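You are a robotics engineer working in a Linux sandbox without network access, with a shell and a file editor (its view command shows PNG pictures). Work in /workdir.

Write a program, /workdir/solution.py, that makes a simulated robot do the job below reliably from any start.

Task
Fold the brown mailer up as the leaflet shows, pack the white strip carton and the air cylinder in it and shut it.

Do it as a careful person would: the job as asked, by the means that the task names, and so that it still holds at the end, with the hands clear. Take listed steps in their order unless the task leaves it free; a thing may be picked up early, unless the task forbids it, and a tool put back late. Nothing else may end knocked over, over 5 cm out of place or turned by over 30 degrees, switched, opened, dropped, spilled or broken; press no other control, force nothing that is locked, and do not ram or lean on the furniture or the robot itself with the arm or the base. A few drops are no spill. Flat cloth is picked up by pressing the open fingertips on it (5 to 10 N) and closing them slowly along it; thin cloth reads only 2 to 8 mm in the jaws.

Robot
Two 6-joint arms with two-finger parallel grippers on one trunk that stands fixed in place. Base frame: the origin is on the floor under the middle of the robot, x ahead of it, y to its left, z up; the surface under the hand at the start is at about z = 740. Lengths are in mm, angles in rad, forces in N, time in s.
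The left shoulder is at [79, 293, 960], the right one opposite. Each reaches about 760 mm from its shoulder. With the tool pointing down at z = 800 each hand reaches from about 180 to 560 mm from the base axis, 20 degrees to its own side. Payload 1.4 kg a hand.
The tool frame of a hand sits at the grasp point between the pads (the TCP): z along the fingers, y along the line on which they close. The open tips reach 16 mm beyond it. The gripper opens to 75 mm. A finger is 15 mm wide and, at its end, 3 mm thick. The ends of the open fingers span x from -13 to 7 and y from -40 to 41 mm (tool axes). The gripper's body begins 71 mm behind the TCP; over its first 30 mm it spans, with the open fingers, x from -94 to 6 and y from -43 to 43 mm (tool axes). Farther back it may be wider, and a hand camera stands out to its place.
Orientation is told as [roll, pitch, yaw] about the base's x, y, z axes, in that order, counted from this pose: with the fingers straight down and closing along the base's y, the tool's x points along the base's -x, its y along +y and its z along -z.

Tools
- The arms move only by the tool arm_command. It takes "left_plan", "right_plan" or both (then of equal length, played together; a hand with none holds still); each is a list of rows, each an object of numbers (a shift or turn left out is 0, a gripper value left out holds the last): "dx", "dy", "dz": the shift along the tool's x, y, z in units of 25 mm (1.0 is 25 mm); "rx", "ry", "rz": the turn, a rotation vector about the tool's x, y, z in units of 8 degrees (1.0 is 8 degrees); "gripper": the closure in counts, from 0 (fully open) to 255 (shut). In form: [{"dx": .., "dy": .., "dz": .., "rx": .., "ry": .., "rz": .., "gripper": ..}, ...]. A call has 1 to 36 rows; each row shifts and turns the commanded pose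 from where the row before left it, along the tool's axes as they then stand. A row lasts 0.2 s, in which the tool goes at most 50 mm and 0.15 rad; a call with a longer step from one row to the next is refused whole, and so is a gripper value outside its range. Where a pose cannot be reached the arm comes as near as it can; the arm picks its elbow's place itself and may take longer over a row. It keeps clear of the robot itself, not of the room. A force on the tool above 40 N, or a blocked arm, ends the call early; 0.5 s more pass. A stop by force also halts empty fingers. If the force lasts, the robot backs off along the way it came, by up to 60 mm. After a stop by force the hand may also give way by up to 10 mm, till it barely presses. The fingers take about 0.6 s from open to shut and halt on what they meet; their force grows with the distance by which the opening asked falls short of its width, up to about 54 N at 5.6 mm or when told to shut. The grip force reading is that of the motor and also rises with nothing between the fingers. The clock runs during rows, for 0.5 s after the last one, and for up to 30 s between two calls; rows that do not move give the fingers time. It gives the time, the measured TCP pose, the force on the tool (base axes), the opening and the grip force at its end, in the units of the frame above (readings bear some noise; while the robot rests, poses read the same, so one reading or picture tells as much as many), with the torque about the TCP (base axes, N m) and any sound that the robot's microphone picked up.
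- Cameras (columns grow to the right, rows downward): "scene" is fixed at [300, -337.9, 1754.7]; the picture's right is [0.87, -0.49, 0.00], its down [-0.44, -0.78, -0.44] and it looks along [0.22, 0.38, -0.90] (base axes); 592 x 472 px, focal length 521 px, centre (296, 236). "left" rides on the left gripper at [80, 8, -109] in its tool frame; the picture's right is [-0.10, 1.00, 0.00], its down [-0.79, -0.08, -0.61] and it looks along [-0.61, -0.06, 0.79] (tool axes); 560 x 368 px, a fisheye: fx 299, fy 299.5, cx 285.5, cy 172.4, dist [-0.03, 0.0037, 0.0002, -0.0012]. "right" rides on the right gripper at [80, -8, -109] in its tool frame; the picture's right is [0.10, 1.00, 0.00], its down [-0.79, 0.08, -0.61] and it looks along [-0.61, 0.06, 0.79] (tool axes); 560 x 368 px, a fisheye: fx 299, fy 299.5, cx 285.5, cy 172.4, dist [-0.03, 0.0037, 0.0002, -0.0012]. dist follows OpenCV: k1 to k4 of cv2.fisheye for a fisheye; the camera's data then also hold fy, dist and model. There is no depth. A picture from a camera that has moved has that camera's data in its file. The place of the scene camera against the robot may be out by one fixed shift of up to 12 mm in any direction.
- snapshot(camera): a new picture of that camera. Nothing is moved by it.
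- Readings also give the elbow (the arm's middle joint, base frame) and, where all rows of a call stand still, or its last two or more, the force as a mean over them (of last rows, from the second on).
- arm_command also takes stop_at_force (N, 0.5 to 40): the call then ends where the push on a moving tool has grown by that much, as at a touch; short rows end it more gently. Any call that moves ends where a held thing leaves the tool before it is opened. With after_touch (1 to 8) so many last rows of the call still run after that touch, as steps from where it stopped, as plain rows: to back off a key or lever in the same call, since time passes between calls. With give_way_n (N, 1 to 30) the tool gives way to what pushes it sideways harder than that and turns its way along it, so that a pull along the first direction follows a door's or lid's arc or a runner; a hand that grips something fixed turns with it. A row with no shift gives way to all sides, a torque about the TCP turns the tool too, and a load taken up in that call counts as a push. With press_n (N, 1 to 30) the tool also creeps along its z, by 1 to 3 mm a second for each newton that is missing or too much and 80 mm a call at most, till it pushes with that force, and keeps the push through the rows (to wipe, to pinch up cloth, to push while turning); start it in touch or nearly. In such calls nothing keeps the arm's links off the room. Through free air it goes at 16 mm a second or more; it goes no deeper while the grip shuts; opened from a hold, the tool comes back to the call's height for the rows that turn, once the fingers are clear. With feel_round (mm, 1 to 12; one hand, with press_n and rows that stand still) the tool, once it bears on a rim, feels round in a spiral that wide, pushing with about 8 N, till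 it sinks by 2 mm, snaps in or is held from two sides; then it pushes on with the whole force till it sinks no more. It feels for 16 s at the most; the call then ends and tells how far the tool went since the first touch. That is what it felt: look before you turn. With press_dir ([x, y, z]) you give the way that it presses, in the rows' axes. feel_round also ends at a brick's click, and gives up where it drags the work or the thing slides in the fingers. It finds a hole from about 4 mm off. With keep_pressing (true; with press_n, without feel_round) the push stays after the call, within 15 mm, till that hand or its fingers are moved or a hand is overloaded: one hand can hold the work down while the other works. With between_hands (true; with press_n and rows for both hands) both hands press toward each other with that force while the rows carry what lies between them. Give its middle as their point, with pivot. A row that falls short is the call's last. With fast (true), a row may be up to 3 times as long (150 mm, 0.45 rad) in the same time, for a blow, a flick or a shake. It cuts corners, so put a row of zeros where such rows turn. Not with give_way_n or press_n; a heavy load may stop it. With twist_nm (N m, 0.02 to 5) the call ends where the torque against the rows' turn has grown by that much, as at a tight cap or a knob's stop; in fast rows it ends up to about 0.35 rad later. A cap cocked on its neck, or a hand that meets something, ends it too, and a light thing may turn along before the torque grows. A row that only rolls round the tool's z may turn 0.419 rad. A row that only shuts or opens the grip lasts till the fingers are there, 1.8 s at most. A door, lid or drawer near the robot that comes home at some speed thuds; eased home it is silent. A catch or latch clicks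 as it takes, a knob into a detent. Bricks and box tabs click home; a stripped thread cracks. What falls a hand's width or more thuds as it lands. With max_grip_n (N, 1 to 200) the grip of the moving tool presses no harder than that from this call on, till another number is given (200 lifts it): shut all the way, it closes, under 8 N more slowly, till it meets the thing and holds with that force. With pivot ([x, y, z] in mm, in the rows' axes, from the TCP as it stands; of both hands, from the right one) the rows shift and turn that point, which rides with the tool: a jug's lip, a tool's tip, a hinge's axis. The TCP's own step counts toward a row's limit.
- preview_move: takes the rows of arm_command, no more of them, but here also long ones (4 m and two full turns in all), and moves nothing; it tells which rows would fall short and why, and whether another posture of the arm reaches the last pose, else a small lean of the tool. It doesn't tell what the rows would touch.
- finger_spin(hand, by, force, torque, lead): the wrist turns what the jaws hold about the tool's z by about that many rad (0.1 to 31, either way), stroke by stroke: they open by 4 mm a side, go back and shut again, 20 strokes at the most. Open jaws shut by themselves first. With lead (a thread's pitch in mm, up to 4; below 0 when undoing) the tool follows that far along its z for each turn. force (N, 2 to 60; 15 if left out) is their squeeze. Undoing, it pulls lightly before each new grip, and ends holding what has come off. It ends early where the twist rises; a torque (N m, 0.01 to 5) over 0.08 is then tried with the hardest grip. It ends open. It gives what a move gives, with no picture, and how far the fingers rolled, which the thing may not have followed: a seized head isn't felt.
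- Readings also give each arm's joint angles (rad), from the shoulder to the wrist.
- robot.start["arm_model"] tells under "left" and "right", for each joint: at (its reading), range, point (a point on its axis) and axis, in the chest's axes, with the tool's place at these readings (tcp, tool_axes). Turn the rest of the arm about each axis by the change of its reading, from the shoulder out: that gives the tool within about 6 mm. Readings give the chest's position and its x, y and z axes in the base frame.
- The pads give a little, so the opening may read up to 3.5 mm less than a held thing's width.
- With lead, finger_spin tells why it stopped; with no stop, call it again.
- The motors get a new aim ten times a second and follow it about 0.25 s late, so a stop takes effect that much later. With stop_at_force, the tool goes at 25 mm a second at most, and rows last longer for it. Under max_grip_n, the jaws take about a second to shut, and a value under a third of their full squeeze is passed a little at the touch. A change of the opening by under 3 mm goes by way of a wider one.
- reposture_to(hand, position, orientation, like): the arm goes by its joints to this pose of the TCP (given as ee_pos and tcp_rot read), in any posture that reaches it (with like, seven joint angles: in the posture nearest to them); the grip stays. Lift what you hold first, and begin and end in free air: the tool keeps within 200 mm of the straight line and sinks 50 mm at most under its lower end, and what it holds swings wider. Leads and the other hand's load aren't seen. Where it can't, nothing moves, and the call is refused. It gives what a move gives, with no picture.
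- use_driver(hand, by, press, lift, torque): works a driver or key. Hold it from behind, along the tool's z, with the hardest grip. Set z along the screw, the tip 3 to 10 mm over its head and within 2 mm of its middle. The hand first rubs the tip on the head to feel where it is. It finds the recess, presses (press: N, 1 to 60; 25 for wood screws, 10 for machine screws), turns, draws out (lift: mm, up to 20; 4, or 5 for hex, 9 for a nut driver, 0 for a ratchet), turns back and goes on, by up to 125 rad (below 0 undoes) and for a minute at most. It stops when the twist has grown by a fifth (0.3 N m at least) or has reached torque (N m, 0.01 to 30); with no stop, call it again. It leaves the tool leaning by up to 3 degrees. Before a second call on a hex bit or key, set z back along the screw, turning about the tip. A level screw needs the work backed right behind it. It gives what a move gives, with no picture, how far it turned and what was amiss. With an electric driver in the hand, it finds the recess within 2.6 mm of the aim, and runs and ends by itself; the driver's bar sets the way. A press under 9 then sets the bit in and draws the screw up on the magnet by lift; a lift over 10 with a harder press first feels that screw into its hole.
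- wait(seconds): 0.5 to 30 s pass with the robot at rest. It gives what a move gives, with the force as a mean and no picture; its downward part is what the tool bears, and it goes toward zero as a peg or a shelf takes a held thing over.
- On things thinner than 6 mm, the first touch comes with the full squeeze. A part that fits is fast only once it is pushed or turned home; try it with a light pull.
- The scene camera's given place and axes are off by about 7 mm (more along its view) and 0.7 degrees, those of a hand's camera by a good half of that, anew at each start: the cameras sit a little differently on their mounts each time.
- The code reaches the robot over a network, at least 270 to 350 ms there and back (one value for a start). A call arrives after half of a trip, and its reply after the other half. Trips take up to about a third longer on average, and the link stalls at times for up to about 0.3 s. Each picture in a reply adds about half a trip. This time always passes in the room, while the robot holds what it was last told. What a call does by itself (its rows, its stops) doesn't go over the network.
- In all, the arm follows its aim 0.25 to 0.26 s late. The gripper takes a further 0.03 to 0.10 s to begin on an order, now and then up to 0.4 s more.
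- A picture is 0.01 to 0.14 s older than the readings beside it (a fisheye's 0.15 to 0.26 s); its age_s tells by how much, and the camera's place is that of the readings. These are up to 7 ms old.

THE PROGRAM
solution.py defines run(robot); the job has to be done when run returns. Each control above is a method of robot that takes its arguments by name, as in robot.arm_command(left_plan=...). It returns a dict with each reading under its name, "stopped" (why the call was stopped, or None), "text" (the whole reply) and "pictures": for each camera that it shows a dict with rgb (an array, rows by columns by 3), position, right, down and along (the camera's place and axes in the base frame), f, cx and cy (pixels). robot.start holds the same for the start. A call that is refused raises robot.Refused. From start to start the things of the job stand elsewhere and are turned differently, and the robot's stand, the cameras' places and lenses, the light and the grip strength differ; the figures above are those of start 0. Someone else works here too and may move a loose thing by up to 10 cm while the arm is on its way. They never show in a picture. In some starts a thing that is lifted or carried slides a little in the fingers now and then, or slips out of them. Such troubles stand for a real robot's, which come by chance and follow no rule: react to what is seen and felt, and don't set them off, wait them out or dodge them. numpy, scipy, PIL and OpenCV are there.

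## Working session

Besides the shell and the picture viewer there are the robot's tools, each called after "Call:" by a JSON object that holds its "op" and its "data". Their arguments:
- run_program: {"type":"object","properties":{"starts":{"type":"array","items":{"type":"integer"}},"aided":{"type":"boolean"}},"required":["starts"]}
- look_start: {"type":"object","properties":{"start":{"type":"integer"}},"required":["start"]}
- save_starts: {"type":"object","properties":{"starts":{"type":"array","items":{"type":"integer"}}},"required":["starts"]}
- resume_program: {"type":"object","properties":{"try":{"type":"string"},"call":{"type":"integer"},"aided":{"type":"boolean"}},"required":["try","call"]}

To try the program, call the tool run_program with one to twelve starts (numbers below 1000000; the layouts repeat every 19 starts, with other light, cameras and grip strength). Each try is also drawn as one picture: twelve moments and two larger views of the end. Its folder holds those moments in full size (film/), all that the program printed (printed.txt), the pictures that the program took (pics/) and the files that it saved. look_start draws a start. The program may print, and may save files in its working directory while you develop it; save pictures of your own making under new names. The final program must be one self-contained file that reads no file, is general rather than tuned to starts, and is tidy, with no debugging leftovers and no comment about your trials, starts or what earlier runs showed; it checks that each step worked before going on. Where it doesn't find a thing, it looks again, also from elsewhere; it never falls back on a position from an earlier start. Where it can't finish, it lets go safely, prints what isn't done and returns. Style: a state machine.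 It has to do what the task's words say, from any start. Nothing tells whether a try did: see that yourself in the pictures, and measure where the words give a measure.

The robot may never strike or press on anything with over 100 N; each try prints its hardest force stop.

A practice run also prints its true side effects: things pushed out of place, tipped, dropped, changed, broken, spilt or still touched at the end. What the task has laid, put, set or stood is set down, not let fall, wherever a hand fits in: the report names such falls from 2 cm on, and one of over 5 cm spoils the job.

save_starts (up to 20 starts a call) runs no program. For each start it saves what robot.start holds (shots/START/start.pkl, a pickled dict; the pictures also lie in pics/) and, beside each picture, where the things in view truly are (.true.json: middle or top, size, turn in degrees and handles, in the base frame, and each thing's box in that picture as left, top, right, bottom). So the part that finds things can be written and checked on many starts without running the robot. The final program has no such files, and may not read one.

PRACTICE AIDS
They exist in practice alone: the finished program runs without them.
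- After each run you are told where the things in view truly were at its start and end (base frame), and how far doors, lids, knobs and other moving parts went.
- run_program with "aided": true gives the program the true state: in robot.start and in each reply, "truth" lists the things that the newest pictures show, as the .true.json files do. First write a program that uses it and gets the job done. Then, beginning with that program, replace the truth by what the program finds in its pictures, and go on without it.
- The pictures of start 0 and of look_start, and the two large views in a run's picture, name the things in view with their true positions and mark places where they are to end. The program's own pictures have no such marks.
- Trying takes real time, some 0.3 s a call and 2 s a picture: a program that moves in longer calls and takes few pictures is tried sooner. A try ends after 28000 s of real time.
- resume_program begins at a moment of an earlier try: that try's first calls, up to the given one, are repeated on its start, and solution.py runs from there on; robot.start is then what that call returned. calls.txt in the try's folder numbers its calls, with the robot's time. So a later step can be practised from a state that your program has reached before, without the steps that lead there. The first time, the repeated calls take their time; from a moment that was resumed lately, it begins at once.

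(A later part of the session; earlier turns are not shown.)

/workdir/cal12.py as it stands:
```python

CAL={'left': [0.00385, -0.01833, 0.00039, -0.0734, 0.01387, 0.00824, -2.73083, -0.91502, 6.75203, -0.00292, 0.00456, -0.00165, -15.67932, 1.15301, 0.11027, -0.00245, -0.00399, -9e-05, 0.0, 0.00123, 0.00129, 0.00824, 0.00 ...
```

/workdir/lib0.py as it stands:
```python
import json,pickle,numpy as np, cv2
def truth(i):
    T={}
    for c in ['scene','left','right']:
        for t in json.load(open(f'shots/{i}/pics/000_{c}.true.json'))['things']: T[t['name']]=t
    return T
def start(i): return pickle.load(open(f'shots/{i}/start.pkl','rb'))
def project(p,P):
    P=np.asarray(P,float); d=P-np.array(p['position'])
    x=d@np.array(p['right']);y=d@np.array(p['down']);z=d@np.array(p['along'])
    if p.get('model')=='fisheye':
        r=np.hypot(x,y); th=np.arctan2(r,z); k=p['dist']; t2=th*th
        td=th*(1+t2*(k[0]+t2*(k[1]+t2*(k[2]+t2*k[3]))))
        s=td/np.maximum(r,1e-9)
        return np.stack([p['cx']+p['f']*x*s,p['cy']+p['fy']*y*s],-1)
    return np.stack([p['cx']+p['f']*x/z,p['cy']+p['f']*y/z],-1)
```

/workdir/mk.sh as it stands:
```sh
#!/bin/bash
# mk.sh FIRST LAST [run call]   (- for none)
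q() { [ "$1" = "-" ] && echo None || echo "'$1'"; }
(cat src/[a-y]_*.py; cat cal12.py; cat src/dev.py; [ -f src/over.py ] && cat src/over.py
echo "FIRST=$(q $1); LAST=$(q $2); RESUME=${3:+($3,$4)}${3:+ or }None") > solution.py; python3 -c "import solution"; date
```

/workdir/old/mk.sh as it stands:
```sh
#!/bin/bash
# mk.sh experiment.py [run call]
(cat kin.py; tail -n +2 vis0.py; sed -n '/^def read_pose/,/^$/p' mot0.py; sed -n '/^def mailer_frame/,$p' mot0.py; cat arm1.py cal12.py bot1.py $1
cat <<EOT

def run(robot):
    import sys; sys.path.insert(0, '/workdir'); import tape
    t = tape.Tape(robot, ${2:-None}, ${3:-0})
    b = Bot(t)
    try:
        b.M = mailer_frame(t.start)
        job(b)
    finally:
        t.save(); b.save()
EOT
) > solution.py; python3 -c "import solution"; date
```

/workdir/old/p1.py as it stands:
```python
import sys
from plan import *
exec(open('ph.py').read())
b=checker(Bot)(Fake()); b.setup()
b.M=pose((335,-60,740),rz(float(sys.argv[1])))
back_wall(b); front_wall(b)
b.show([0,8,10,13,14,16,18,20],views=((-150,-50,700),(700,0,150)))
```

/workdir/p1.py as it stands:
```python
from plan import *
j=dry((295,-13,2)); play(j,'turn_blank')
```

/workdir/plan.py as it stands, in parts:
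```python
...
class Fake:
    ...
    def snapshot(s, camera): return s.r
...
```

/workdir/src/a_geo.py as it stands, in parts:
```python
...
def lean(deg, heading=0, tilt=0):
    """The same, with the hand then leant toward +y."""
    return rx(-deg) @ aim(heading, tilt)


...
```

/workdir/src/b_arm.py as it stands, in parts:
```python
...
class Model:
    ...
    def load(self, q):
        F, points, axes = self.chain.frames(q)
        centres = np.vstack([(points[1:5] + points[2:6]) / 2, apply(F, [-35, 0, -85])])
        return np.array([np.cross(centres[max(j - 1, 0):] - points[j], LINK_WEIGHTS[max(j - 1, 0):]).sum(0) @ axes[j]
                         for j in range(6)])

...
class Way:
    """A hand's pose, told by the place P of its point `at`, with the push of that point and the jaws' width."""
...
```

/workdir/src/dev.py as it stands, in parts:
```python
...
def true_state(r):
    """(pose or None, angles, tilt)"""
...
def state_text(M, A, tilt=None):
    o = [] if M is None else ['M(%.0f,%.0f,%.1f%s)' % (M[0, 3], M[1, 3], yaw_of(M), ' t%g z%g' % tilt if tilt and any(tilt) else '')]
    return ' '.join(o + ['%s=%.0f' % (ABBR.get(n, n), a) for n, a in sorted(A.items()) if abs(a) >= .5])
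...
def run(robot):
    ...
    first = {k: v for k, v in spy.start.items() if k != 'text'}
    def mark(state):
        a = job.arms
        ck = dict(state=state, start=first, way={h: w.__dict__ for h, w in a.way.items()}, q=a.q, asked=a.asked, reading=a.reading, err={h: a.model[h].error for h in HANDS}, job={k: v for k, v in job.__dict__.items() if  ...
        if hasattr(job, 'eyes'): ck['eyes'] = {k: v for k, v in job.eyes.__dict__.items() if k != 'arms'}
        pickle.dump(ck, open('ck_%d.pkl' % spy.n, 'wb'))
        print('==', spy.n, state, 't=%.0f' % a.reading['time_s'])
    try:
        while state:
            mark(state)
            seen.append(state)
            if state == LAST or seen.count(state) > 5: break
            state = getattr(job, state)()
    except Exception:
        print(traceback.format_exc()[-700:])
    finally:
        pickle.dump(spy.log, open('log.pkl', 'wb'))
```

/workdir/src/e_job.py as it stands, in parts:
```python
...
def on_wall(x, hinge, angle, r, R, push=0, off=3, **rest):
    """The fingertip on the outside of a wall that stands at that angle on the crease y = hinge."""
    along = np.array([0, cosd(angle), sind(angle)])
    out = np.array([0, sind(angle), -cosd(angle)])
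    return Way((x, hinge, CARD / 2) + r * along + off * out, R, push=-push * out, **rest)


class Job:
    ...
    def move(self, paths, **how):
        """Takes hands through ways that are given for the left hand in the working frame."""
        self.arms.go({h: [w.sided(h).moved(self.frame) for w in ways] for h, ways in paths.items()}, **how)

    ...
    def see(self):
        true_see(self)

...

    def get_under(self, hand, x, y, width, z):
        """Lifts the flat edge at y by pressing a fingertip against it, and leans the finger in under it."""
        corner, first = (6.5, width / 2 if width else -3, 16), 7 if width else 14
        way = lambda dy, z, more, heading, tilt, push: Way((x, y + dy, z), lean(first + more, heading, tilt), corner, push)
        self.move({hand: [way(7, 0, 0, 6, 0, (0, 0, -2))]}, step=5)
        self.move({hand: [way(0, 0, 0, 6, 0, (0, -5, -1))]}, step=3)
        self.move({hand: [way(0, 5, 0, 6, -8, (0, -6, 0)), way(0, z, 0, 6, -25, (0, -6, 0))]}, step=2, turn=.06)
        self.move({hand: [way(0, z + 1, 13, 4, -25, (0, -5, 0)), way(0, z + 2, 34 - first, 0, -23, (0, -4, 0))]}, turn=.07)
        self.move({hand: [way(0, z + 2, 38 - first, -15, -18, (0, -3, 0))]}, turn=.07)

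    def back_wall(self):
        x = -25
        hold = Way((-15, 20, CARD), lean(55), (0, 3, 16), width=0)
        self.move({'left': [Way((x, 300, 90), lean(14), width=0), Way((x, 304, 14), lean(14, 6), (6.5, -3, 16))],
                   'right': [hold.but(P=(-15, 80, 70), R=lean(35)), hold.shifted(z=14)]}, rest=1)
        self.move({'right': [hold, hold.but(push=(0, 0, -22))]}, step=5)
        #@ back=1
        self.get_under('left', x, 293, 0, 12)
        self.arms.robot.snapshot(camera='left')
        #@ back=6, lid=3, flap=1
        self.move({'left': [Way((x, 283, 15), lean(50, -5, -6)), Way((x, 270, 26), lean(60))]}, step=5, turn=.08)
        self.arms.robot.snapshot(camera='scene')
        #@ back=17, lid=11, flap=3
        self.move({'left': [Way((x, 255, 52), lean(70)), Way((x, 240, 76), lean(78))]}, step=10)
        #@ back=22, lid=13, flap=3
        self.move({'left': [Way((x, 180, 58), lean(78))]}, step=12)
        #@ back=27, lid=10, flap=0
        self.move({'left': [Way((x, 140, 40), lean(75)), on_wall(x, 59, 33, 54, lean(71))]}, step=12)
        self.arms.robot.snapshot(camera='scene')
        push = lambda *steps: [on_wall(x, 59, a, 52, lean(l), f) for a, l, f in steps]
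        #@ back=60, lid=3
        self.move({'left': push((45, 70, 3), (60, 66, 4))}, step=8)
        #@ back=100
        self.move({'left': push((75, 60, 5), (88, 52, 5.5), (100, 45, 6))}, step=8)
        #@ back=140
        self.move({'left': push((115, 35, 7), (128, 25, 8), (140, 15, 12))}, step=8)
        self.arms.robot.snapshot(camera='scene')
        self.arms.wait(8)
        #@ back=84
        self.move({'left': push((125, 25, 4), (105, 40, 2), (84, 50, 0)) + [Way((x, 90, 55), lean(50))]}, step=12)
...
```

Call:
{"op": "run_program", "data": {"starts": [12], "aided": true}}

```text
start 12: the program ran to its end; ended at 57 s after 30 calls; force stops 1, the hardest at 40 N; side effects: spares box is still touched; spares box flap is still touched; picture: runs/022_start12/film.png
truly, at the start (base frame, mm): brown mailer middle [295.0, -13.0, 741.0], turned -88.0 degrees; white strip carton middle [498.0, -335.0, 750.0], turned -36.0 degrees; brown mailer inside top [299.0, -12.0, 743.0], turned -88.0 degrees; air cylinder middle [407.0, 323.0, 749.0], turned 85.0 degrees; green plug gauge middle [432.0, -528.0, 782.0], turned -90.0 degrees; red plug gauge middle [432.0, -458.0, 782.0], turned -90.0 degrees; yellow oil bottle middle [462.0, -602.0, 790.0], turned -90.0 degrees; brown mailer left outer wall middle [290.0, 122.0, 741.0], turned to -0.0 degrees (shut 90.0, open 0.0); brown mailer left wall top middle [289.0, 157.0, 741.0], turned to 0.0 degrees (shut 90.0, open 0.0); brown mailer left back ear middle [380.0, 116.0, 741.0], turned to 0.0 degrees (shut 90.0, open 0.0); brown mailer left inner wall middle [288.0, 191.0, 741.0], turned to 0.0 degrees (shut 90.0, open 0.0); brown mailer left front ear middle [202.0, 111.0, 741.0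], turned to -0.0 degrees (shut 90.0, open 0.0); brown mailer back wall middle [385.0, -10.0, 741.0], turned to -0.0 degrees (shut 90.0, open 0.0); brown mailer left lid wing middle [471.0, 108.0, 741.0], turned to 0.0 degrees (shut 90.0, open 0.0); brown mailer front wall middle [204.0, -15.0, 741.0], turned to 0.0 degrees (shut 90.0, open 0.0); brown mailer lid middle [474.0, -7.0, 741.0], turned to -0.0 degrees (shut 90.0, open 0.0)
truly, at the end (base frame, mm): brown mailer middle [327.0, -58.0, 749.0], turned -3.0 degrees; white strip carton middle [498.0, -335.0, 750.0], turned -36.0 degrees; brown mailer inside top [328.0, -55.0, 751.0], turned -3.0 degrees; air cylinder middle [407.0, 323.0, 749.0], turned 85.0 degrees; brown mailer tuck flap middle [340.0, 191.0, 829.0], turned to 2.2 degrees (shut 90.0, open 0.0); brown mailer front wall middle [323.0, -148.0, 742.0], turned to 5.3 degrees (shut 90.0, open 0.0); brown mailer lid middle [336.0, 114.0, 794.0], turned to 9.9 degrees (shut 90.0, open 0.0); brown mailer left lid wing middle [221.0, 120.0, 794.0], turned to 0.1 degrees (shut 90.0, open 0.0); brown mailer back wall middle [332.0, 31.0, 763.0], turned to 7.5 degrees (shut 90.0, open 0.0); brown mailer left outer wall middle [193.0, -52.0, 749.0], turned to 0.4 degrees (shut 90.0, open 0.0); brown mailer left front ear middle [197.0, -141.0, 742.0], turned to 0.1 degrees (shut 90.0, open 0.0); brown mailer right lid wing middle [451.0, 109.0, 794.0], turned to 0.1 degrees (shut 90.0, open 0.0); brown mailer right outer wall middle [462.0, -65.0, 749.0], turned to 0.2 degrees (shut 90.0, open 0.0); brown mailer right front ear middle [449.0, -154.0, 742.0], turned to 0.4 degrees (shut 90.0, open 0.0); brown mailer left wall top middle [158.0, -50.0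, 750.0], turned to -0.1 degrees (shut 90.0, open 0.0); brown mailer left back ear middle [206.0, 36.0, 763.0], turned to 0.1 degrees (shut 90.0, open 0.0)
truly, parts that move: brown mailer left outer wall turns from 90 (shut) to 0 (open) degrees: -0 at the start, -0 to 0.4 on the way, 0.4 at the end; brown mailer left wall top turns from 90 (shut) to 0 (open) degrees: 0 at the start, -0.3 to 0 on the way, -0.1 at the end; brown mailer left back ear turns from 90 (shut) to 0 (open) degrees: 0 at the start, 0 to 0.1 on the way, 0.1 at the end; brown mailer left inner wall turns from 90 (shut) to 0 (open) degrees: 0 at the start, 0 to 0 on the way, 0 at the end; brown mailer left front ear turns from 90 (shut) to 0 (open) degrees: -0 at the start, -0 to 0.1 on the way, 0.1 at the end; brown mailer back wall turns from 90 (shut) to 0 (open) degrees: -0 at the start, -0.1 to 14.3 on the way, 7.5 at the end; brown mailer left lid wing turns from 90 (shut) to 0 (open) degrees: 0 at the start, 0 to 0.1 on the way, 0.1 at the end; brown mailer front wall turns from 90 (shut) to 0 (open) degrees: 0 at the start, 0 to 5.3 on the way, 5.3 at the end
d(-5,1,4)F(-0,-1,2)w0 r(-90,-127,13)d(2,1,2)F(-1,-0,1)w0 M(327,-16,31.0 t0 z1)
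8 drag:17 l(265,0,3)d(-4,2,1)F(-2,2,7)w0 r(-90,-127,3)d(1,0,-1)F(-1,-1,5)w0
9 drag:18 l(120,185,3)d(4,-4,0)F(2,-3,4)w0 r(47,-185,3)d(8,-2,-3)F(-5,0,3)w0 M(321,-41,77.6 t0 z1)
10 drag:19 l(120,185,48)d(-3,2,-1)F(-0,-0,-1)w0 r(47,-185,48)d(-3,-0,-5)F(-6,0,0)w0 M(321,-41,77.8 t0 z1) RFe=1
11 true_see:1 #2 scene
   see M(321,-41,77.8) RFe=1
== 11 turn_blank t=23
12 drag:16 l(265,0,13)d(-2,1,3)F(1,-0,1)w0 r(-90,-127,13)d(1,-4,0)F(-1,1,1)w0
13 drag:17 l(265,0,3)d(-3,-1,-1)F(-1,-1,6)w0 r(-90,-127,3)d(1,-2,-1)F(1,0,4)w0
14 drag:18 l(244,38,3)d(-2,0,0)F(1,-2,3)w0 r(-76,-161,3)d(2,1,0)F(2,-3,4)w0 M(328,-55,87.7)
15 drag:19 l(244,38,48)d(0,2,-3)F(-1,2,-0)w0 r(-76,-161,48)d(-1,3,-5)F(-2,2,-1)w0
16 true_see:1 #3 scene
   see M(328,-55,87.7)
== 16 turn_blank t=31
17 anchor:6 left(-1.7,0.0,-2.4) t=32.8
18 anchor:6 right(-1.4,0.6,-2.2) t=33.9
== 18 back_wall t=34
19 back_wall:3 l(304,25,14)d(-0,1,3)F(-1,-1,-0)w0 r(-20,15,17)d(-0,-3,1)F(-0,0,0)w0
20 back_wall:5 r(-20,15,3)d(-4,-0,-5)F(-2,1,25)w0 M(327,-55,87.7)
21 get_under:4 l(300,25,0)d(3,-1,1)F(1,1,3)w0
22 get_under:5 l(293,25,0)d(-3,-1,2)F(7,-1,0)w0
23 get_under:6 l(293,25,12)d(-3,-0,3)F(4,3,0)w0 B=2 lid=2
24 get_under:7 l(293,25,14)d(-0,-1,-0)F(4,-3,0)w0 B=1
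25 get_under:8 l(293,25,14)d(1,-0,-2)F(4,-1,-1)w0 B=2
26 back_wall:8 #4 left
27 back_wall:10 l(270,25,26)d(21,-7,-14)F(7,-0,1)w0
28 back_wall:11 #5 scene
29 back_wall:13 l(240,25,76)d(2,-0,-3)F(0,-0,-1)w0 M(328,-55,87.9) B=14 flap=3 lid=11
30 back_wall:15 l(180,25,58)d(34,-5,6)F(-1,1,1)w0 M(327,-59,87.0 t7 z10) B=7 flap=2 F=4 lid=9 stopped: stopped in row 5 (right hand): the force on the tool passed its limit at 40 N (the readings are from after the stop); the commanded pose is now the measured one
f.move({'left': [Way((x, 180, 58), lean(78))]}, step=12)
    ~~~~~~~~~^^^^^^^^^^^^^^^^^^^^^^^^^^^^^^^^^^^^^^^^^^^^^^^^^^
  File "solution.py", line 430, in move
    self.arms.go({h: [w.sided(h).moved(self.frame) for w in ways] for h, ways in paths.items()}, **how)
    ~~~~~~~~~~~~^^^^^^^^^^^^^^^^^^^^^^^^^^^^^^^^^^^^^^^^^^^^^^^^^^^^^^^^^^^^^^^^^^^^^^^^^^^^^^^^^^^^^^^
  File "solution.py", line 354, in go
    raise Trouble(f"a move was cut short ({self.reading['stopped'] or 'out of reach'})")
<run_path>.Trouble: a move was cut short (stopped in row 5 (right hand): the force on the tool passed its limit at 40 N (the readings are from after the stop); the commanded pose is now the measured one)
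```

```bash
cd /workdir; python3 mont.py 22 4,5 2 700; ls runs/022_start12/film
```

```text
6
00_0s.png
01_0s.png
02_6s.png
03_12s.png
04_21s.png
05_23s.png
06_29s.png
07_32s.png
08_37s.png
09_49s.png
10_52s.png
11_57s.png
```

View /workdir/pics/m.png

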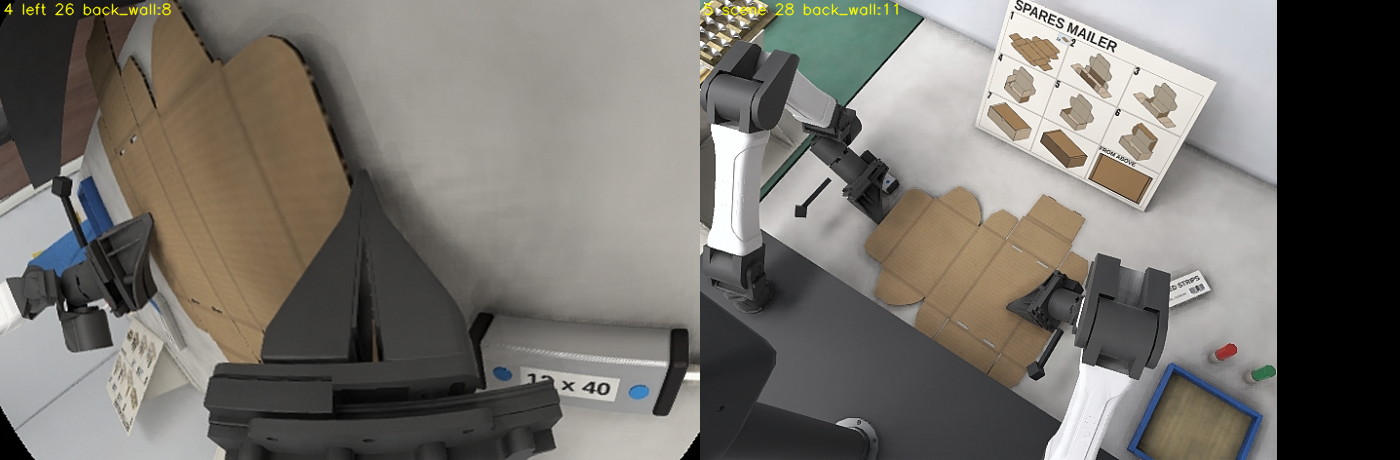

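View /workdir/runs/022_start12/film.png

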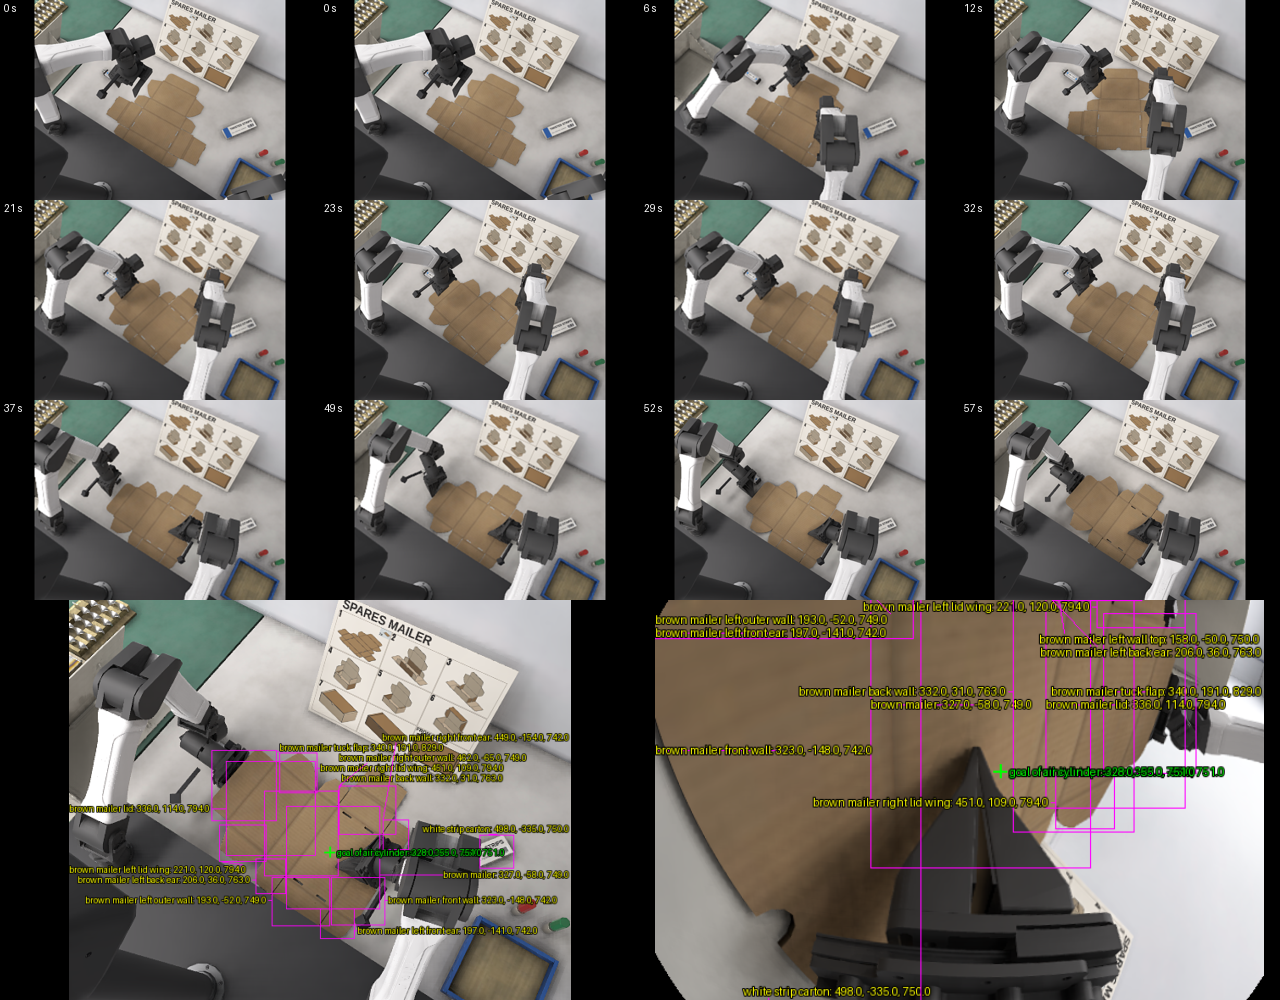

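```bash
cd /workdir; python3 - <<'E'
s=open('src/e_job.py').read()
a=s.index("        self.arms.robot.snapshot(camera='left')"); b=s.index("        push = lambda *steps: [on_wall(x, 59, a, 52, lean(l), f)")
s=s[:a]+'''        #@ back=14, lid=11, flap=3
        self.move({'left': [Way((x, 287, 24), lean(52, -5, -6), push=(0, -2, 0)), Way((x, 272, 48), lean(68)), Way((x, 245, 74), lean(77))]}, step=8, turn=.08)
        self.arms.robot.snapshot(camera='left')
        nose = (0, -23, 16)
        #@ back=16, lid=12, flap=3
        self.move({'left': [Way((x, 230, 68), lean(76), nose, width=40)]}, step=5, rest=1)
        self.arms.robot.snapshot(camera='left')
        #@ back=20, lid=13, flap=1
        self.move({'left': [Way((x, 185, 56), lean(73), nose)]}, step=10)
        self.arms.robot.snapshot(camera='left')
        #@ back=27, lid=14, flap=0
        self.move({'left': [Way((x, 188, 34), lean(73), width=0), Way((x, 150, 30), lean(73))]}, step=10)
        self.arms.robot.snapshot(camera='scene')
        #@ back=38, lid=10, flap=0
        self.move({'left': [on_wall(x, 59, 38, 52, lean(74), 1)]}, step=10)
        self.arms.robot.snapshot(camera='left')
'''+s[b:]
s=s.replace("push((45, 70, 3), (60, 66, 4))","push((48, 73, 3), (60, 68, 4))").replace("        x = -25\n","        x = -42\n").replace("push=(0, 0, -22)","push=(0, 0, -18)")
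open('src/e_job.py','w').write(s)
E
python3 p1.py | grep -v "=6(body/front) *$" | sed -n '5,20p'; ./mk.sh - front_wall 22 18
```

```text
== back_wall 20
22  53.1 back_wall:30 r-box=4(body/lid)
== front_wall 64
24  70.3 front_wal:3  hands=18(yawmotor/wrist)
25  72.8 front_wal:6  hands=17(yawmotor/motor)
26  74.3 get_under:4  hands=17(yawmotor/motor)
27  75.8 get_under:5  hands=11(yawmotor/motor)
28  78.3 get_under:6  hands=15(yawmotor/motor)
32  88.3 front_wal:15 hands=1(body/tip+)
33  90.6 front_wal:18 hands=-13(body/tip+)
34 101.9 front_wal:22 hands=-13(body/tip+)
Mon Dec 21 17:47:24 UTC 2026
```

Call:
{"op": "resume_program", "data": {"try": "022_start12", "call": 18, "aided": true}}

```text
start 12: the program ran to its end; ended at 81 s after 24 calls; force stops 0; side effects: spares box is still touched; picture: runs/023_start12/film.png
truly, at the start (base frame, mm): brown mailer middle [295.0, -13.0, 741.0], turned -88.0 degrees; white strip carton middle [498.0, -335.0, 750.0], turned -36.0 degrees; brown mailer inside top [299.0, -12.0, 743.0], turned -88.0 degrees; air cylinder middle [407.0, 323.0, 749.0], turned 85.0 degrees; green plug gauge middle [432.0, -528.0, 782.0], turned -90.0 degrees; red plug gauge middle [432.0, -458.0, 782.0], turned -90.0 degrees; yellow oil bottle middle [462.0, -602.0, 790.0], turned -90.0 degrees; brown mailer left outer wall middle [290.0, 122.0, 741.0], turned to -0.0 degrees (shut 90.0, open 0.0); brown mailer left wall top middle [289.0, 157.0, 741.0], turned to 0.0 degrees (shut 90.0, open 0.0); brown mailer left back ear middle [380.0, 116.0, 741.0], turned to 0.0 degrees (shut 90.0, open 0.0); brown mailer left inner wall middle [288.0, 191.0, 741.0], turned to 0.0 degrees (shut 90.0, open 0.0); brown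 mailer left front ear middle [202.0, 111.0, 741.0], turned to -0.0 degrees (shut 90.0, open 0.0); brown mailer back wall middle [385.0, -10.0, 741.0], turned to -0.0 degrees (shut 90.0, open 0.0); brown mailer left lid wing middle [471.0, 108.0, 741.0], turned to 0.0 degrees (shut 90.0, open 0.0); brown mailer front wall middle [204.0, -15.0, 741.0], turned to 0.0 degrees (shut 90.0, open 0.0); brown mailer lid middle [474.0, -7.0, 741.0], turned to -0.0 degrees (shut 90.0, open 0.0)
truly, at the end (base frame, mm): brown mailer middle [334.0, -70.0, 741.0], turned 6.0 degrees; white strip carton middle [498.0, -335.0, 750.0], turned -36.0 degrees; brown mailer inside top [334.0, -66.0, 743.0], turned 6.0 degrees; air cylinder middle [421.0, 302.0, 749.0], turned 78.0 degrees; brown mailer back wall middle [325.0, 20.0, 741.0], turned to 0.0 degrees (shut 90.0, open 0.0); brown mailer front wall middle [344.0, -160.0, 742.0], turned to 0.0 degrees (shut 90.0, open 0.0); brown mailer lid middle [316.0, 108.0, 742.0], turned to -0.0 degrees (shut 90.0, open 0.0); brown mailer left outer wall middle [200.0, -84.0, 742.0], turned to 0.1 degrees (shut 90.0, open 0.0); brown mailer left back ear middle [200.0, 5.0, 742.0], turned to 0.1 degrees (shut 90.0, open 0.0); brown mailer left lid wing middle [201.0, 97.0, 742.0], turned to 0.0 degrees (shut 90.0, open 0.0); brown mailer left front ear middle [218.0, -172.0, 742.0], turned to 0.1 degrees (shut 90.0, open 0.0); brown mailer left wall top middle [165.0, -88.0, 742.0], turned to 0.1 degrees (shut 90.0, open 0.0); brown mailer tuck flap middle [307.0, 193.0, 742.0], turned to -0.0 degrees (shut 90.0, open 0.0); brown mailer right outer wall middle [469.0, -56.0, 741.0], turned to 0.0 degrees (shut 90.0, open 0.0); brown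 mailer right front ear middle [469.0, -146.0, 742.0], turned to 0.2 degrees (shut 90.0, open 0.0); brown mailer right lid wing middle [431.0, 121.0, 742.0], turned to 0.1 degrees (shut 90.0, open 0.0)
truly, parts that move: brown mailer left outer wall turns from 90 (shut) to 0 (open) degrees: -0 at the start, -0 to 0.1 on the way, 0.1 at the end; brown mailer left wall top turns from 90 (shut) to 0 (open) degrees: 0 at the start, 0 to 0.1 on the way, 0.1 at the end; brown mailer left back ear turns from 90 (shut) to 0 (open) degrees: 0 at the start, 0 to 0.1 on the way, 0.1 at the end; brown mailer left inner wall turns from 90 (shut) to 0 (open) degrees: 0 at the start, 0 to 0.1 on the way, 0.1 at the end; brown mailer left front ear turns from 90 (shut) to 0 (open) degrees: -0 at the start, -0 to 0.1 on the way, 0.1 at the end; brown mailer back wall turns from 90 (shut) to 0 (open) degrees: -0 at the start, -0 to -0 on the way, 0 at the end; brown mailer left lid wing turns from 90 (shut) to 0 (open) degrees: 0 at the start, -0.1 to 0 on the way, 0 at the end; brown mailer front wall turns from 90 (shut) to 0 (open) degrees: 0 at the start, 0 to 0.1 on the way, 0 at the end
== 18 back_wall t=33
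19 back_wall:3 l(304,42,14)d(-0,3,1)F(-1,3,1)w0 r(-20,15,17)d(-1,-3,0)F(0,0,0)w0 M(334,-70,95.9 t0 z1)
20 back_wall:5 r(-20,15,3)d(-4,0,-4)F(-0,3,20)w0 M(334,-70,95.8)
21 get_under:4 l(300,42,0)d(3,-1,1)F(1,1,4)w0
22 get_under:5 l(293,42,0)d(-20,2,4)F(1,0,-1)w0
23 get_under:6 l(293,42,12)d(-25,-1,9)F(-1,3,1)w0 M(334,-70,95.9)
24 get_under:7 l(293,42,14)d(-16,-2,6)F(0,0,0)w0
25 get_under:8 l(293,42,14)d(-12,1,3)F(-1,-0,-1)w0
26 back_wall:9 l(245,42,74)d(1,0,0)F(-2,2,2)w0
27 back_wall:10 #0 left
28 back_wall:13 l(230,42,68)d(2,-2,8)F(1,-0,1)w40
29 back_wall:14 #1 left
30 back_wall:16 l(185,42,56)d(0,1,-3)F(1,-0,-1)w40
31 back_wall:17 #2 left
32 back_wall:19 l(150,42,30)d(0,-0,-0)F(1,-1,-1)w0
33 back_wall:20 #3 scene
34 back_wall:22 l(102,42,31)d(1,0,5)F(0,-1,-0)w0
35 back_wall:23 #4 left
36 back_wall:26 l(88,42,45)d(-5,3,10)F(-0,0,-1)w0
37 back_wall:28 l(53,42,53)d(-15,-1,9)F(0,1,-1)w0
38 back_wall:30 l(21,42,37)d(-31,-8,-6)F(3,4,1)w0
39 back_wall:31 #5 scene
40 back_wall:32
41 back_wall:34 l(90,42,55)d(-1,0,-2)F(-1,-1,1)w0
42 true_see:1 #6 scene
   see M(334,-70,95.9)
== 42 front_wall t=80
```

```bash
cd /workdir; python3 - <<'E'
from plan import *
exec(open('src/dev.py').read())
for run in('022','023'):
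    log=pickle.load(open(f'runs/{run}_start12/log.pkl','rb'))
    for tag,r,_ in log[:22 if run=='022' else 3]:
        if run=='022' and tag[:5]!='start' and int(tag.split()[1])<15: continue
        M,A,t=true_state(r); c=[x['centre'] for x in r.get('truth',[]) if x['name']=='air cylinder']
        print(run,tag,r['time_s'],state_text(M,{}),c,r['left_ee_pos'],r['right_ee_pos'])
E
ls runs/023_start12/film; head -22 runs/023_start12/calls.txt | tr '\n' ';'; echo; head -19 runs/022_start12/calls.txt | tr '\n' ';'
```

```text
022 start 0.0 M(295,-13,1.9) [[407.0, 323.0, 749.0]] [309.8, 120.3, 984.3] [319.9, -536.6, 950.3]
022 go 15 drag:19 31.4 M(328,-55,87.7) [[407.0, 323.0, 749.0]] [332.1, 208.7, 802.3] [457.7, -155.4, 801.1]
022 snap 16 true_see:1 31.4 M(328,-55,87.7) [[407.0, 323.0, 749.0]] [332.1, 208.7, 802.3] [457.7, -155.4, 801.1]
022 go 17 anchor:6 32.8 M(328,-55,87.7) [[407.0, 323.0, 749.0]] [332.4, 208.3, 802.3] [457.9, -155.5, 801.0]
022 go 18 anchor:6 33.9 M(328,-55,87.7) [[407.0, 323.0, 749.0]] [332.4, 208.3, 802.3] [459.5, -155.1, 803.6]
022 go 19 back_wall:3 36.8 M(328,-55,87.7) [[407.0, 323.0, 749.0]] [318.7, 254.9, 772.7] [318.9, -85.6, 761.7]
022 go 20 back_wall:5 39.5 M(327,-55,87.7) [[407.0, 323.0, 749.0]] [318.5, 254.9, 772.6] [315.7, -89.3, 742.7]
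022 go 21 get_under:4 40.9 M(327,-55,87.7) [[407.0, 323.0, 749.0]] [320.5, 254.4, 757.2] [315.6, -89.3, 742.9]
023 start 33.1 M(334,-70,95.8) [[407.0, 323.0, 749.0]] [333.3, 208.6, 803.2] [459.4, -155.6, 802.9]
023 go 19 back_wall:3 36.1 M(334,-70,95.9) [[407.0, 323.0, 749.0]] [299.7, 255.8, 771.5] [319.1, -86.2, 761.1]
023 go 20 back_wall:5 38.6 M(334,-70,95.8) [[407.0, 323.0, 749.0]] [300.0, 255.5, 771.5] [315.3, -88.9, 742.9]
00_0s.png
01_6s.png
02_21s.png
03_26s.png
04_32s.png
05_44s.png
06_52s.png
07_60s.png
08_66s.png
09_69s.png
10_81s.png
11_81s.png
1 0.2 s snapshot;2 4.2 s arm_command;3 5.9 s arm_command;4 9.3 s arm_command;5 11.5 s arm_command;6 11.6 s snapshot;7 14.1 s arm_command;8 15.8 s arm_command;9 20.7 s arm_command;10 22.6 s arm_command;11 23.0 s snapshot;12 24.7 s arm_command;13 26.4 s arm_command;14 28.7 s arm_command;15 30.6 s arm_command;16 30.9 s snapshot;17 32.1 s reposture_to;18 33.1 s reposture_to;19 36.1 s arm_command;20 38.6 s arm_command;21 40.0 s arm_command;22 41.5 s arm_command;
1 0.2 s snapshot;2 4.2 s arm_command;3 5.9 s arm_command;4 9.5 s arm_command;5 11.6 s arm_command;6 11.9 s snapshot;7 14.4 s arm_command;8 16.1 s arm_command;9 21.0 s arm_command;10 23.1 s arm_command;11 23.5 s snapshot;12 25.1 s arm_command;13 26.8 s arm_command;14 29.2 s arm_command;15 31.4 s arm_command;16 31.7 s snapshot;17 32.8 s reposture_to;18 33.9 s reposture_to;19 36.8 s arm_command;
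```

View /workdir/runs/023_start12/film.png

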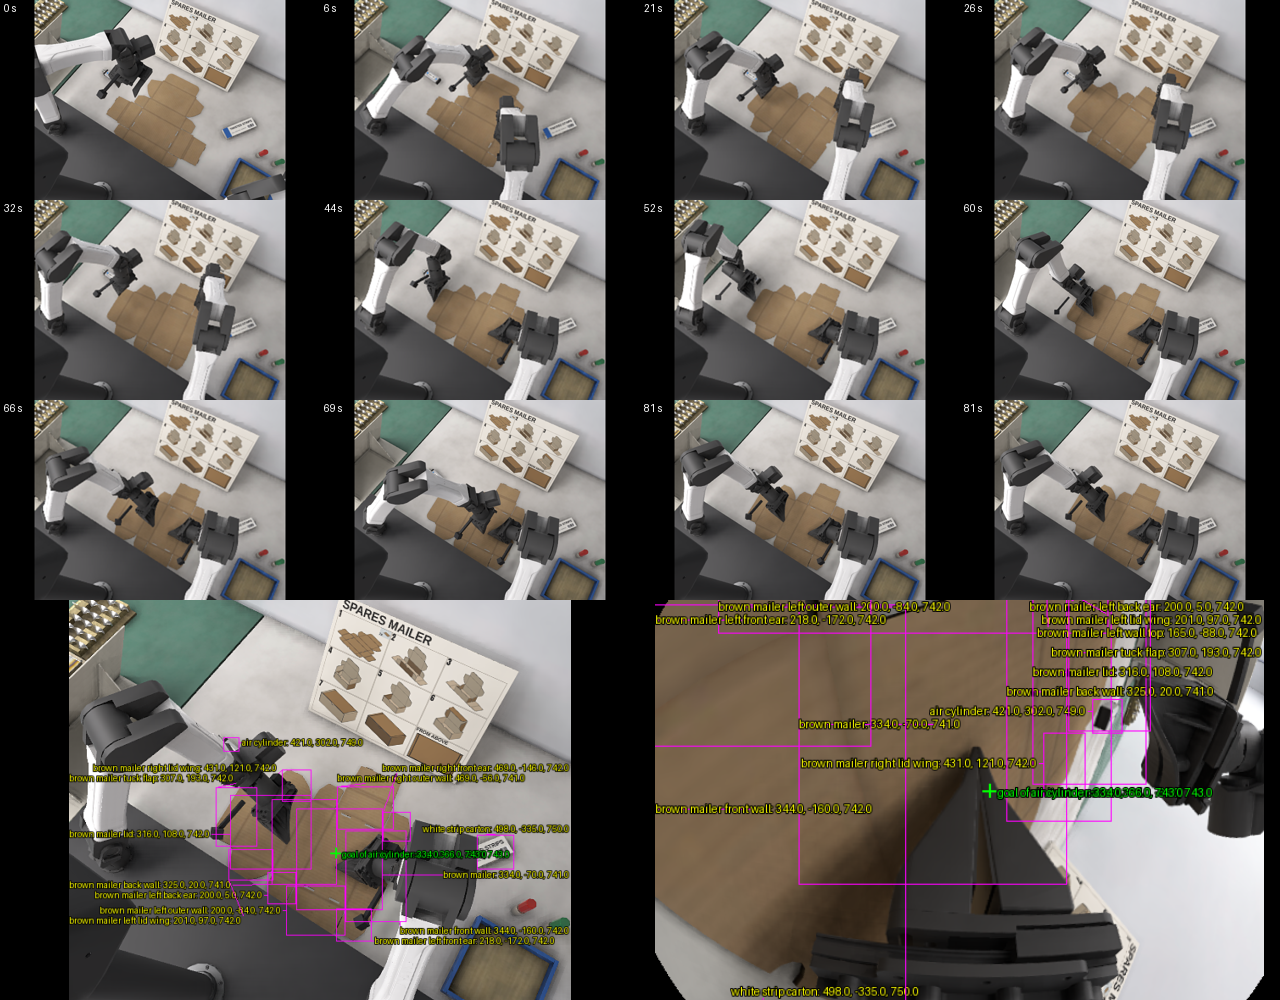

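```bash
cd /workdir; python3 - <<'E'
s=open('src/dev.py').read()
s=s.replace("    try:\n        while state:","    try:\n        if RESUME: job.see()\n        while state:")
open('src/dev.py','w').write(s)
E
./mk.sh - front_wall 22 18
```

```text
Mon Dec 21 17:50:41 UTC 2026
```

Call:
{"op": "resume_program", "data": {"try": "022_start12", "call": 18, "aided": true}}

```text
start 12: the program ran to its end; ended at 52 s after 9 calls; force stops 0; side effects: spares box is still touched; spares box flap is still touched; picture: runs/024_start12/film.png
truly, at the start (base frame, mm): brown mailer middle [295.0, -13.0, 741.0], turned -88.0 degrees; white strip carton middle [498.0, -335.0, 750.0], turned -36.0 degrees; brown mailer inside top [299.0, -12.0, 743.0], turned -88.0 degrees; air cylinder middle [407.0, 323.0, 749.0], turned 85.0 degrees; green plug gauge middle [432.0, -528.0, 782.0], turned -90.0 degrees; red plug gauge middle [432.0, -458.0, 782.0], turned -90.0 degrees; yellow oil bottle middle [462.0, -602.0, 790.0], turned -90.0 degrees; brown mailer left outer wall middle [290.0, 122.0, 741.0], turned to -0.0 degrees (shut 90.0, open 0.0); brown mailer left wall top middle [289.0, 157.0, 741.0], turned to 0.0 degrees (shut 90.0, open 0.0); brown mailer left back ear middle [380.0, 116.0, 741.0], turned to 0.0 degrees (shut 90.0, open 0.0); brown mailer left inner wall middle [288.0, 191.0, 741.0], turned to 0.0 degrees (shut 90.0, open 0.0); brown mailer left front ear middle [202.0, 111.0, 741.0], turned to -0.0 degrees (shut 90.0, open 0.0); brown mailer back wall middle [385.0, -10.0, 741.0], turned to -0.0 degrees (shut 90.0, open 0.0); brown mailer left lid wing middle [471.0, 108.0, 741.0], turned to 0.0 degrees (shut 90.0, open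 0.0); brown mailer front wall middle [204.0, -15.0, 741.0], turned to 0.0 degrees (shut 90.0, open 0.0); brown mailer lid middle [474.0, -7.0, 741.0], turned to -0.0 degrees (shut 90.0, open 0.0)
truly, at the end (base frame, mm): brown mailer middle [334.0, -70.0, 741.0], turned 6.0 degrees; white strip carton middle [498.0, -335.0, 750.0], turned -36.0 degrees; brown mailer inside top [334.0, -66.0, 743.0], turned 6.0 degrees; air cylinder middle [407.0, 323.0, 749.0], turned 85.0 degrees; brown mailer tuck flap middle [307.0, 191.0, 766.0], turned to 0.6 degrees (shut 90.0, open 0.0); brown mailer front wall middle [344.0, -160.0, 742.0], turned to 0.0 degrees (shut 90.0, open 0.0); brown mailer left front ear middle [218.0, -172.0, 742.0], turned to 0.1 degrees (shut 90.0, open 0.0); brown mailer left outer wall middle [200.0, -84.0, 742.0], turned to 0.1 degrees (shut 90.0, open 0.0); brown mailer back wall middle [325.0, 20.0, 743.0], turned to 3.5 degrees (shut 90.0, open 0.0); brown mailer lid middle [316.0, 107.0, 753.0], turned to 4.6 degrees (shut 90.0, open 0.0); brown mailer left lid wing middle [201.0, 96.0, 754.0], turned to 0.0 degrees (shut 90.0, open 0.0); brown mailer right front ear middle [469.0, -146.0, 742.0], turned to 0.2 degrees (shut 90.0, open 0.0); brown mailer right outer wall middle [469.0, -57.0, 741.0], turned to 0.0 degrees (shut 90.0, open 0.0); brown mailer left wall top middle [165.0, -88.0, 742.0], turned to 0.1 degrees (shut 90.0, open 0.0); brown mailer left back ear middle [200.0, 5.0, 743.0], turned to 0.1 degrees (shut 90.0, open 0.0); brown mailer right back ear middle [451.0, 31.0, 743.0], turned to 0.1 degrees (shut 90.0, open 0.0)
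truly, parts that move: brown mailer left outer wall turns from 90 (shut) to 0 (open) degrees: -0 at the start, -0 to 0.1 on the way, 0.1 at the end; brown mailer left wall top turns from 90 (shut) to 0 (open) degrees: 0 at the start, 0 to 0.1 on the way, 0.1 at the end; brown mailer left back ear turns from 90 (shut) to 0 (open) degrees: 0 at the start, 0 to 0.1 on the way, 0.1 at the end; brown mailer left inner wall turns from 90 (shut) to 0 (open) degrees: 0 at the start, 0 to 0 on the way, 0 at the end; brown mailer left front ear turns from 90 (shut) to 0 (open) degrees: -0 at the start, -0 to 0.1 on the way, 0.1 at the end; brown mailer back wall turns from 90 (shut) to 0 (open) degrees: -0 at the start, -0 to 3.5 on the way, 3.5 at the end; brown mailer left lid wing turns from 90 (shut) to 0 (open) degrees: 0 at the start, 0 to 0 on the way, 0 at the end; brown mailer front wall turns from 90 (shut) to 0 (open) degrees: 0 at the start, 0 to 0 on the way, 0 at the end
19 true_see:1 #0 scene M(334,-70,95.8 t0 z1)
   see M(334,-70,95.8)
== 19 back_wall t=33
20 back_wall:3 l(304,42,14)d(-1,2,2)F(0,0,1)w0 r(-20,15,17)d(-1,-3,1)F(0,0,-0)w0 M(334,-70,95.9 t0 z1)
21 back_wall:5 r(-20,15,3)d(-5,-0,-4)F(-1,0,21)w0 M(334,-70,95.8)
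22 get_under:4 l(300,42,0)d(3,-1,1)F(1,1,3)w0
23 get_under:5 l(293,42,0)d(-3,-3,2)F(7,-1,1)w0 M(334,-70,95.9)
24 get_under:6 l(293,42,12)d(-3,-1,2)F(5,3,1)w0 B=1 lid=2
25 get_under:7 l(293,42,14)d(-1,-1,-1)F(5,-2,-0)w0
26 get_under:8 l(293,42,14)d(1,-2,-3)F(4,-3,-3)w0 B=2
27 back_wall:9 l(245,42,74)d(45,-8,-48)F(7,-3,1)w0 B=4 flap=1 lid=5 left hand out of reach, approached as far as the arm can: row 9 (row 9: the arm would meet the robot's body; short by 5.0 mm and 0.07 rad)
ean(52, -5, -6), push=(0, -2, 0)), Way((x, 272, 48), lean(68)), Way((x, 245, 74), lean(77))]}, step=8, turn=.08)
    ~~~~~~~~~^^^^^^^^^^^^^^^^^^^^^^^^^^^^^^^^^^^^^^^^^^^^^^^^^^^^^^^^^^^^^^^^^^^^^^^^^^^^^^^^^^^^^^^^^^^^^^^^^^^^^^^^^^^^^^^^^^^^^^^^^^^^^^^^^^^^^^^^^^^^^^
  File "solution.py", line 430, in move
    self.arms.go({h: [w.sided(h).moved(self.frame) for w in ways] for h, ways in paths.items()}, **how)
    ~~~~~~~~~~~~^^^^^^^^^^^^^^^^^^^^^^^^^^^^^^^^^^^^^^^^^^^^^^^^^^^^^^^^^^^^^^^^^^^^^^^^^^^^^^^^^^^^^^^
  File "solution.py", line 354, in go
    raise Trouble(f"a move was cut short ({self.reading['stopped'] or 'out of reach'})")
<run_path>.Trouble: a move was cut short (out of reach)
```

```bash
cd /workdir; python3 - <<'E'
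s=open('src/e_job.py').read()
a=s.index("    def get_under"); b=s.index("    def back_wall")
s=s[:a]+'''    def get_under(self, hand, x, y, width, z):
        """Lifts the flat edge at y by pressing a fingertip against it, and leans the finger in under it."""
        corner, first = (6.5, width / 2 if width else -3, 16), 7 if width else 14
        way = lambda dy, z, more, heading, tilt, push: Way((x, y + dy, z), lean(first + more, heading, tilt), corner, push)
        self.move({hand: [way(7, 0, 0, 6, 0, (0, 0, -2))]}, step=5)
        self.move({hand: [way(0, 0, 0, 6, 0, (0, -5, -1))]}, step=3)
        self.move({hand: [way(0, 5, 0, 6, -8, (0, -6, 0)), way(0, 10, 0, 6, -25, (0, -6, 0))]}, step=2, turn=.06)
        if width:
            self.move({hand: [way(0, z + 1, 13, 4, -25, (0, -5, 0)), way(0, z + 2, 26, 0, -23, (0, -4, 0))]}, turn=.07)
            self.move({hand: [way(0, z + 2, 30, -15, -20, (0, -3, 0))]}, turn=.07)
        else:
            self.move({hand: [way(0, 16, 14, 4, -25, (0, -5, 0)), way(-1, 22, 28, 0, -25, (0, -4, 0))]}, turn=.07)
            self.move({hand: [way(-3, 32, 40, -15, -22, (0, -3, 0))]}, turn=.07)

'''+s[b:]
s=s.replace("x = -42","x = -10").replace("[Way((x, 287, 24), lean(52, -5, -6), push=(0, -2, 0)), Way((x, 272, 48), lean(68)), Way((x, 245, 74), lean(77))]","[Way((x, 278, 40), lean(64, -10, -15), push=(0, -1, 0)), Way((x, 262, 56), lean(72, -3, -5)), Way((x, 245, 72), lean(77))]")
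s=s.replace("        #@ back=14, lid=11, flap=3\n","        self.arms.robot.snapshot(camera='left')\n        #@ back=14, lid=11, flap=3\n")
open('src/e_job.py','w').write(s)
E
python3 p1.py | grep -v "=6(body/front) *$" | sed -n '5,9p'; ./mk.sh - front_wall 22 18
```

```text
== back_wall 20
22  52.5 back_wall:31 r-box=4(body/lid)
== front_wall 64
24  69.7 front_wal:3  hands=18(yawmotor/wrist)
25  72.2 front_wal:6  hands=17(yawmotor/motor)
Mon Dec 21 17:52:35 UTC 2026
```

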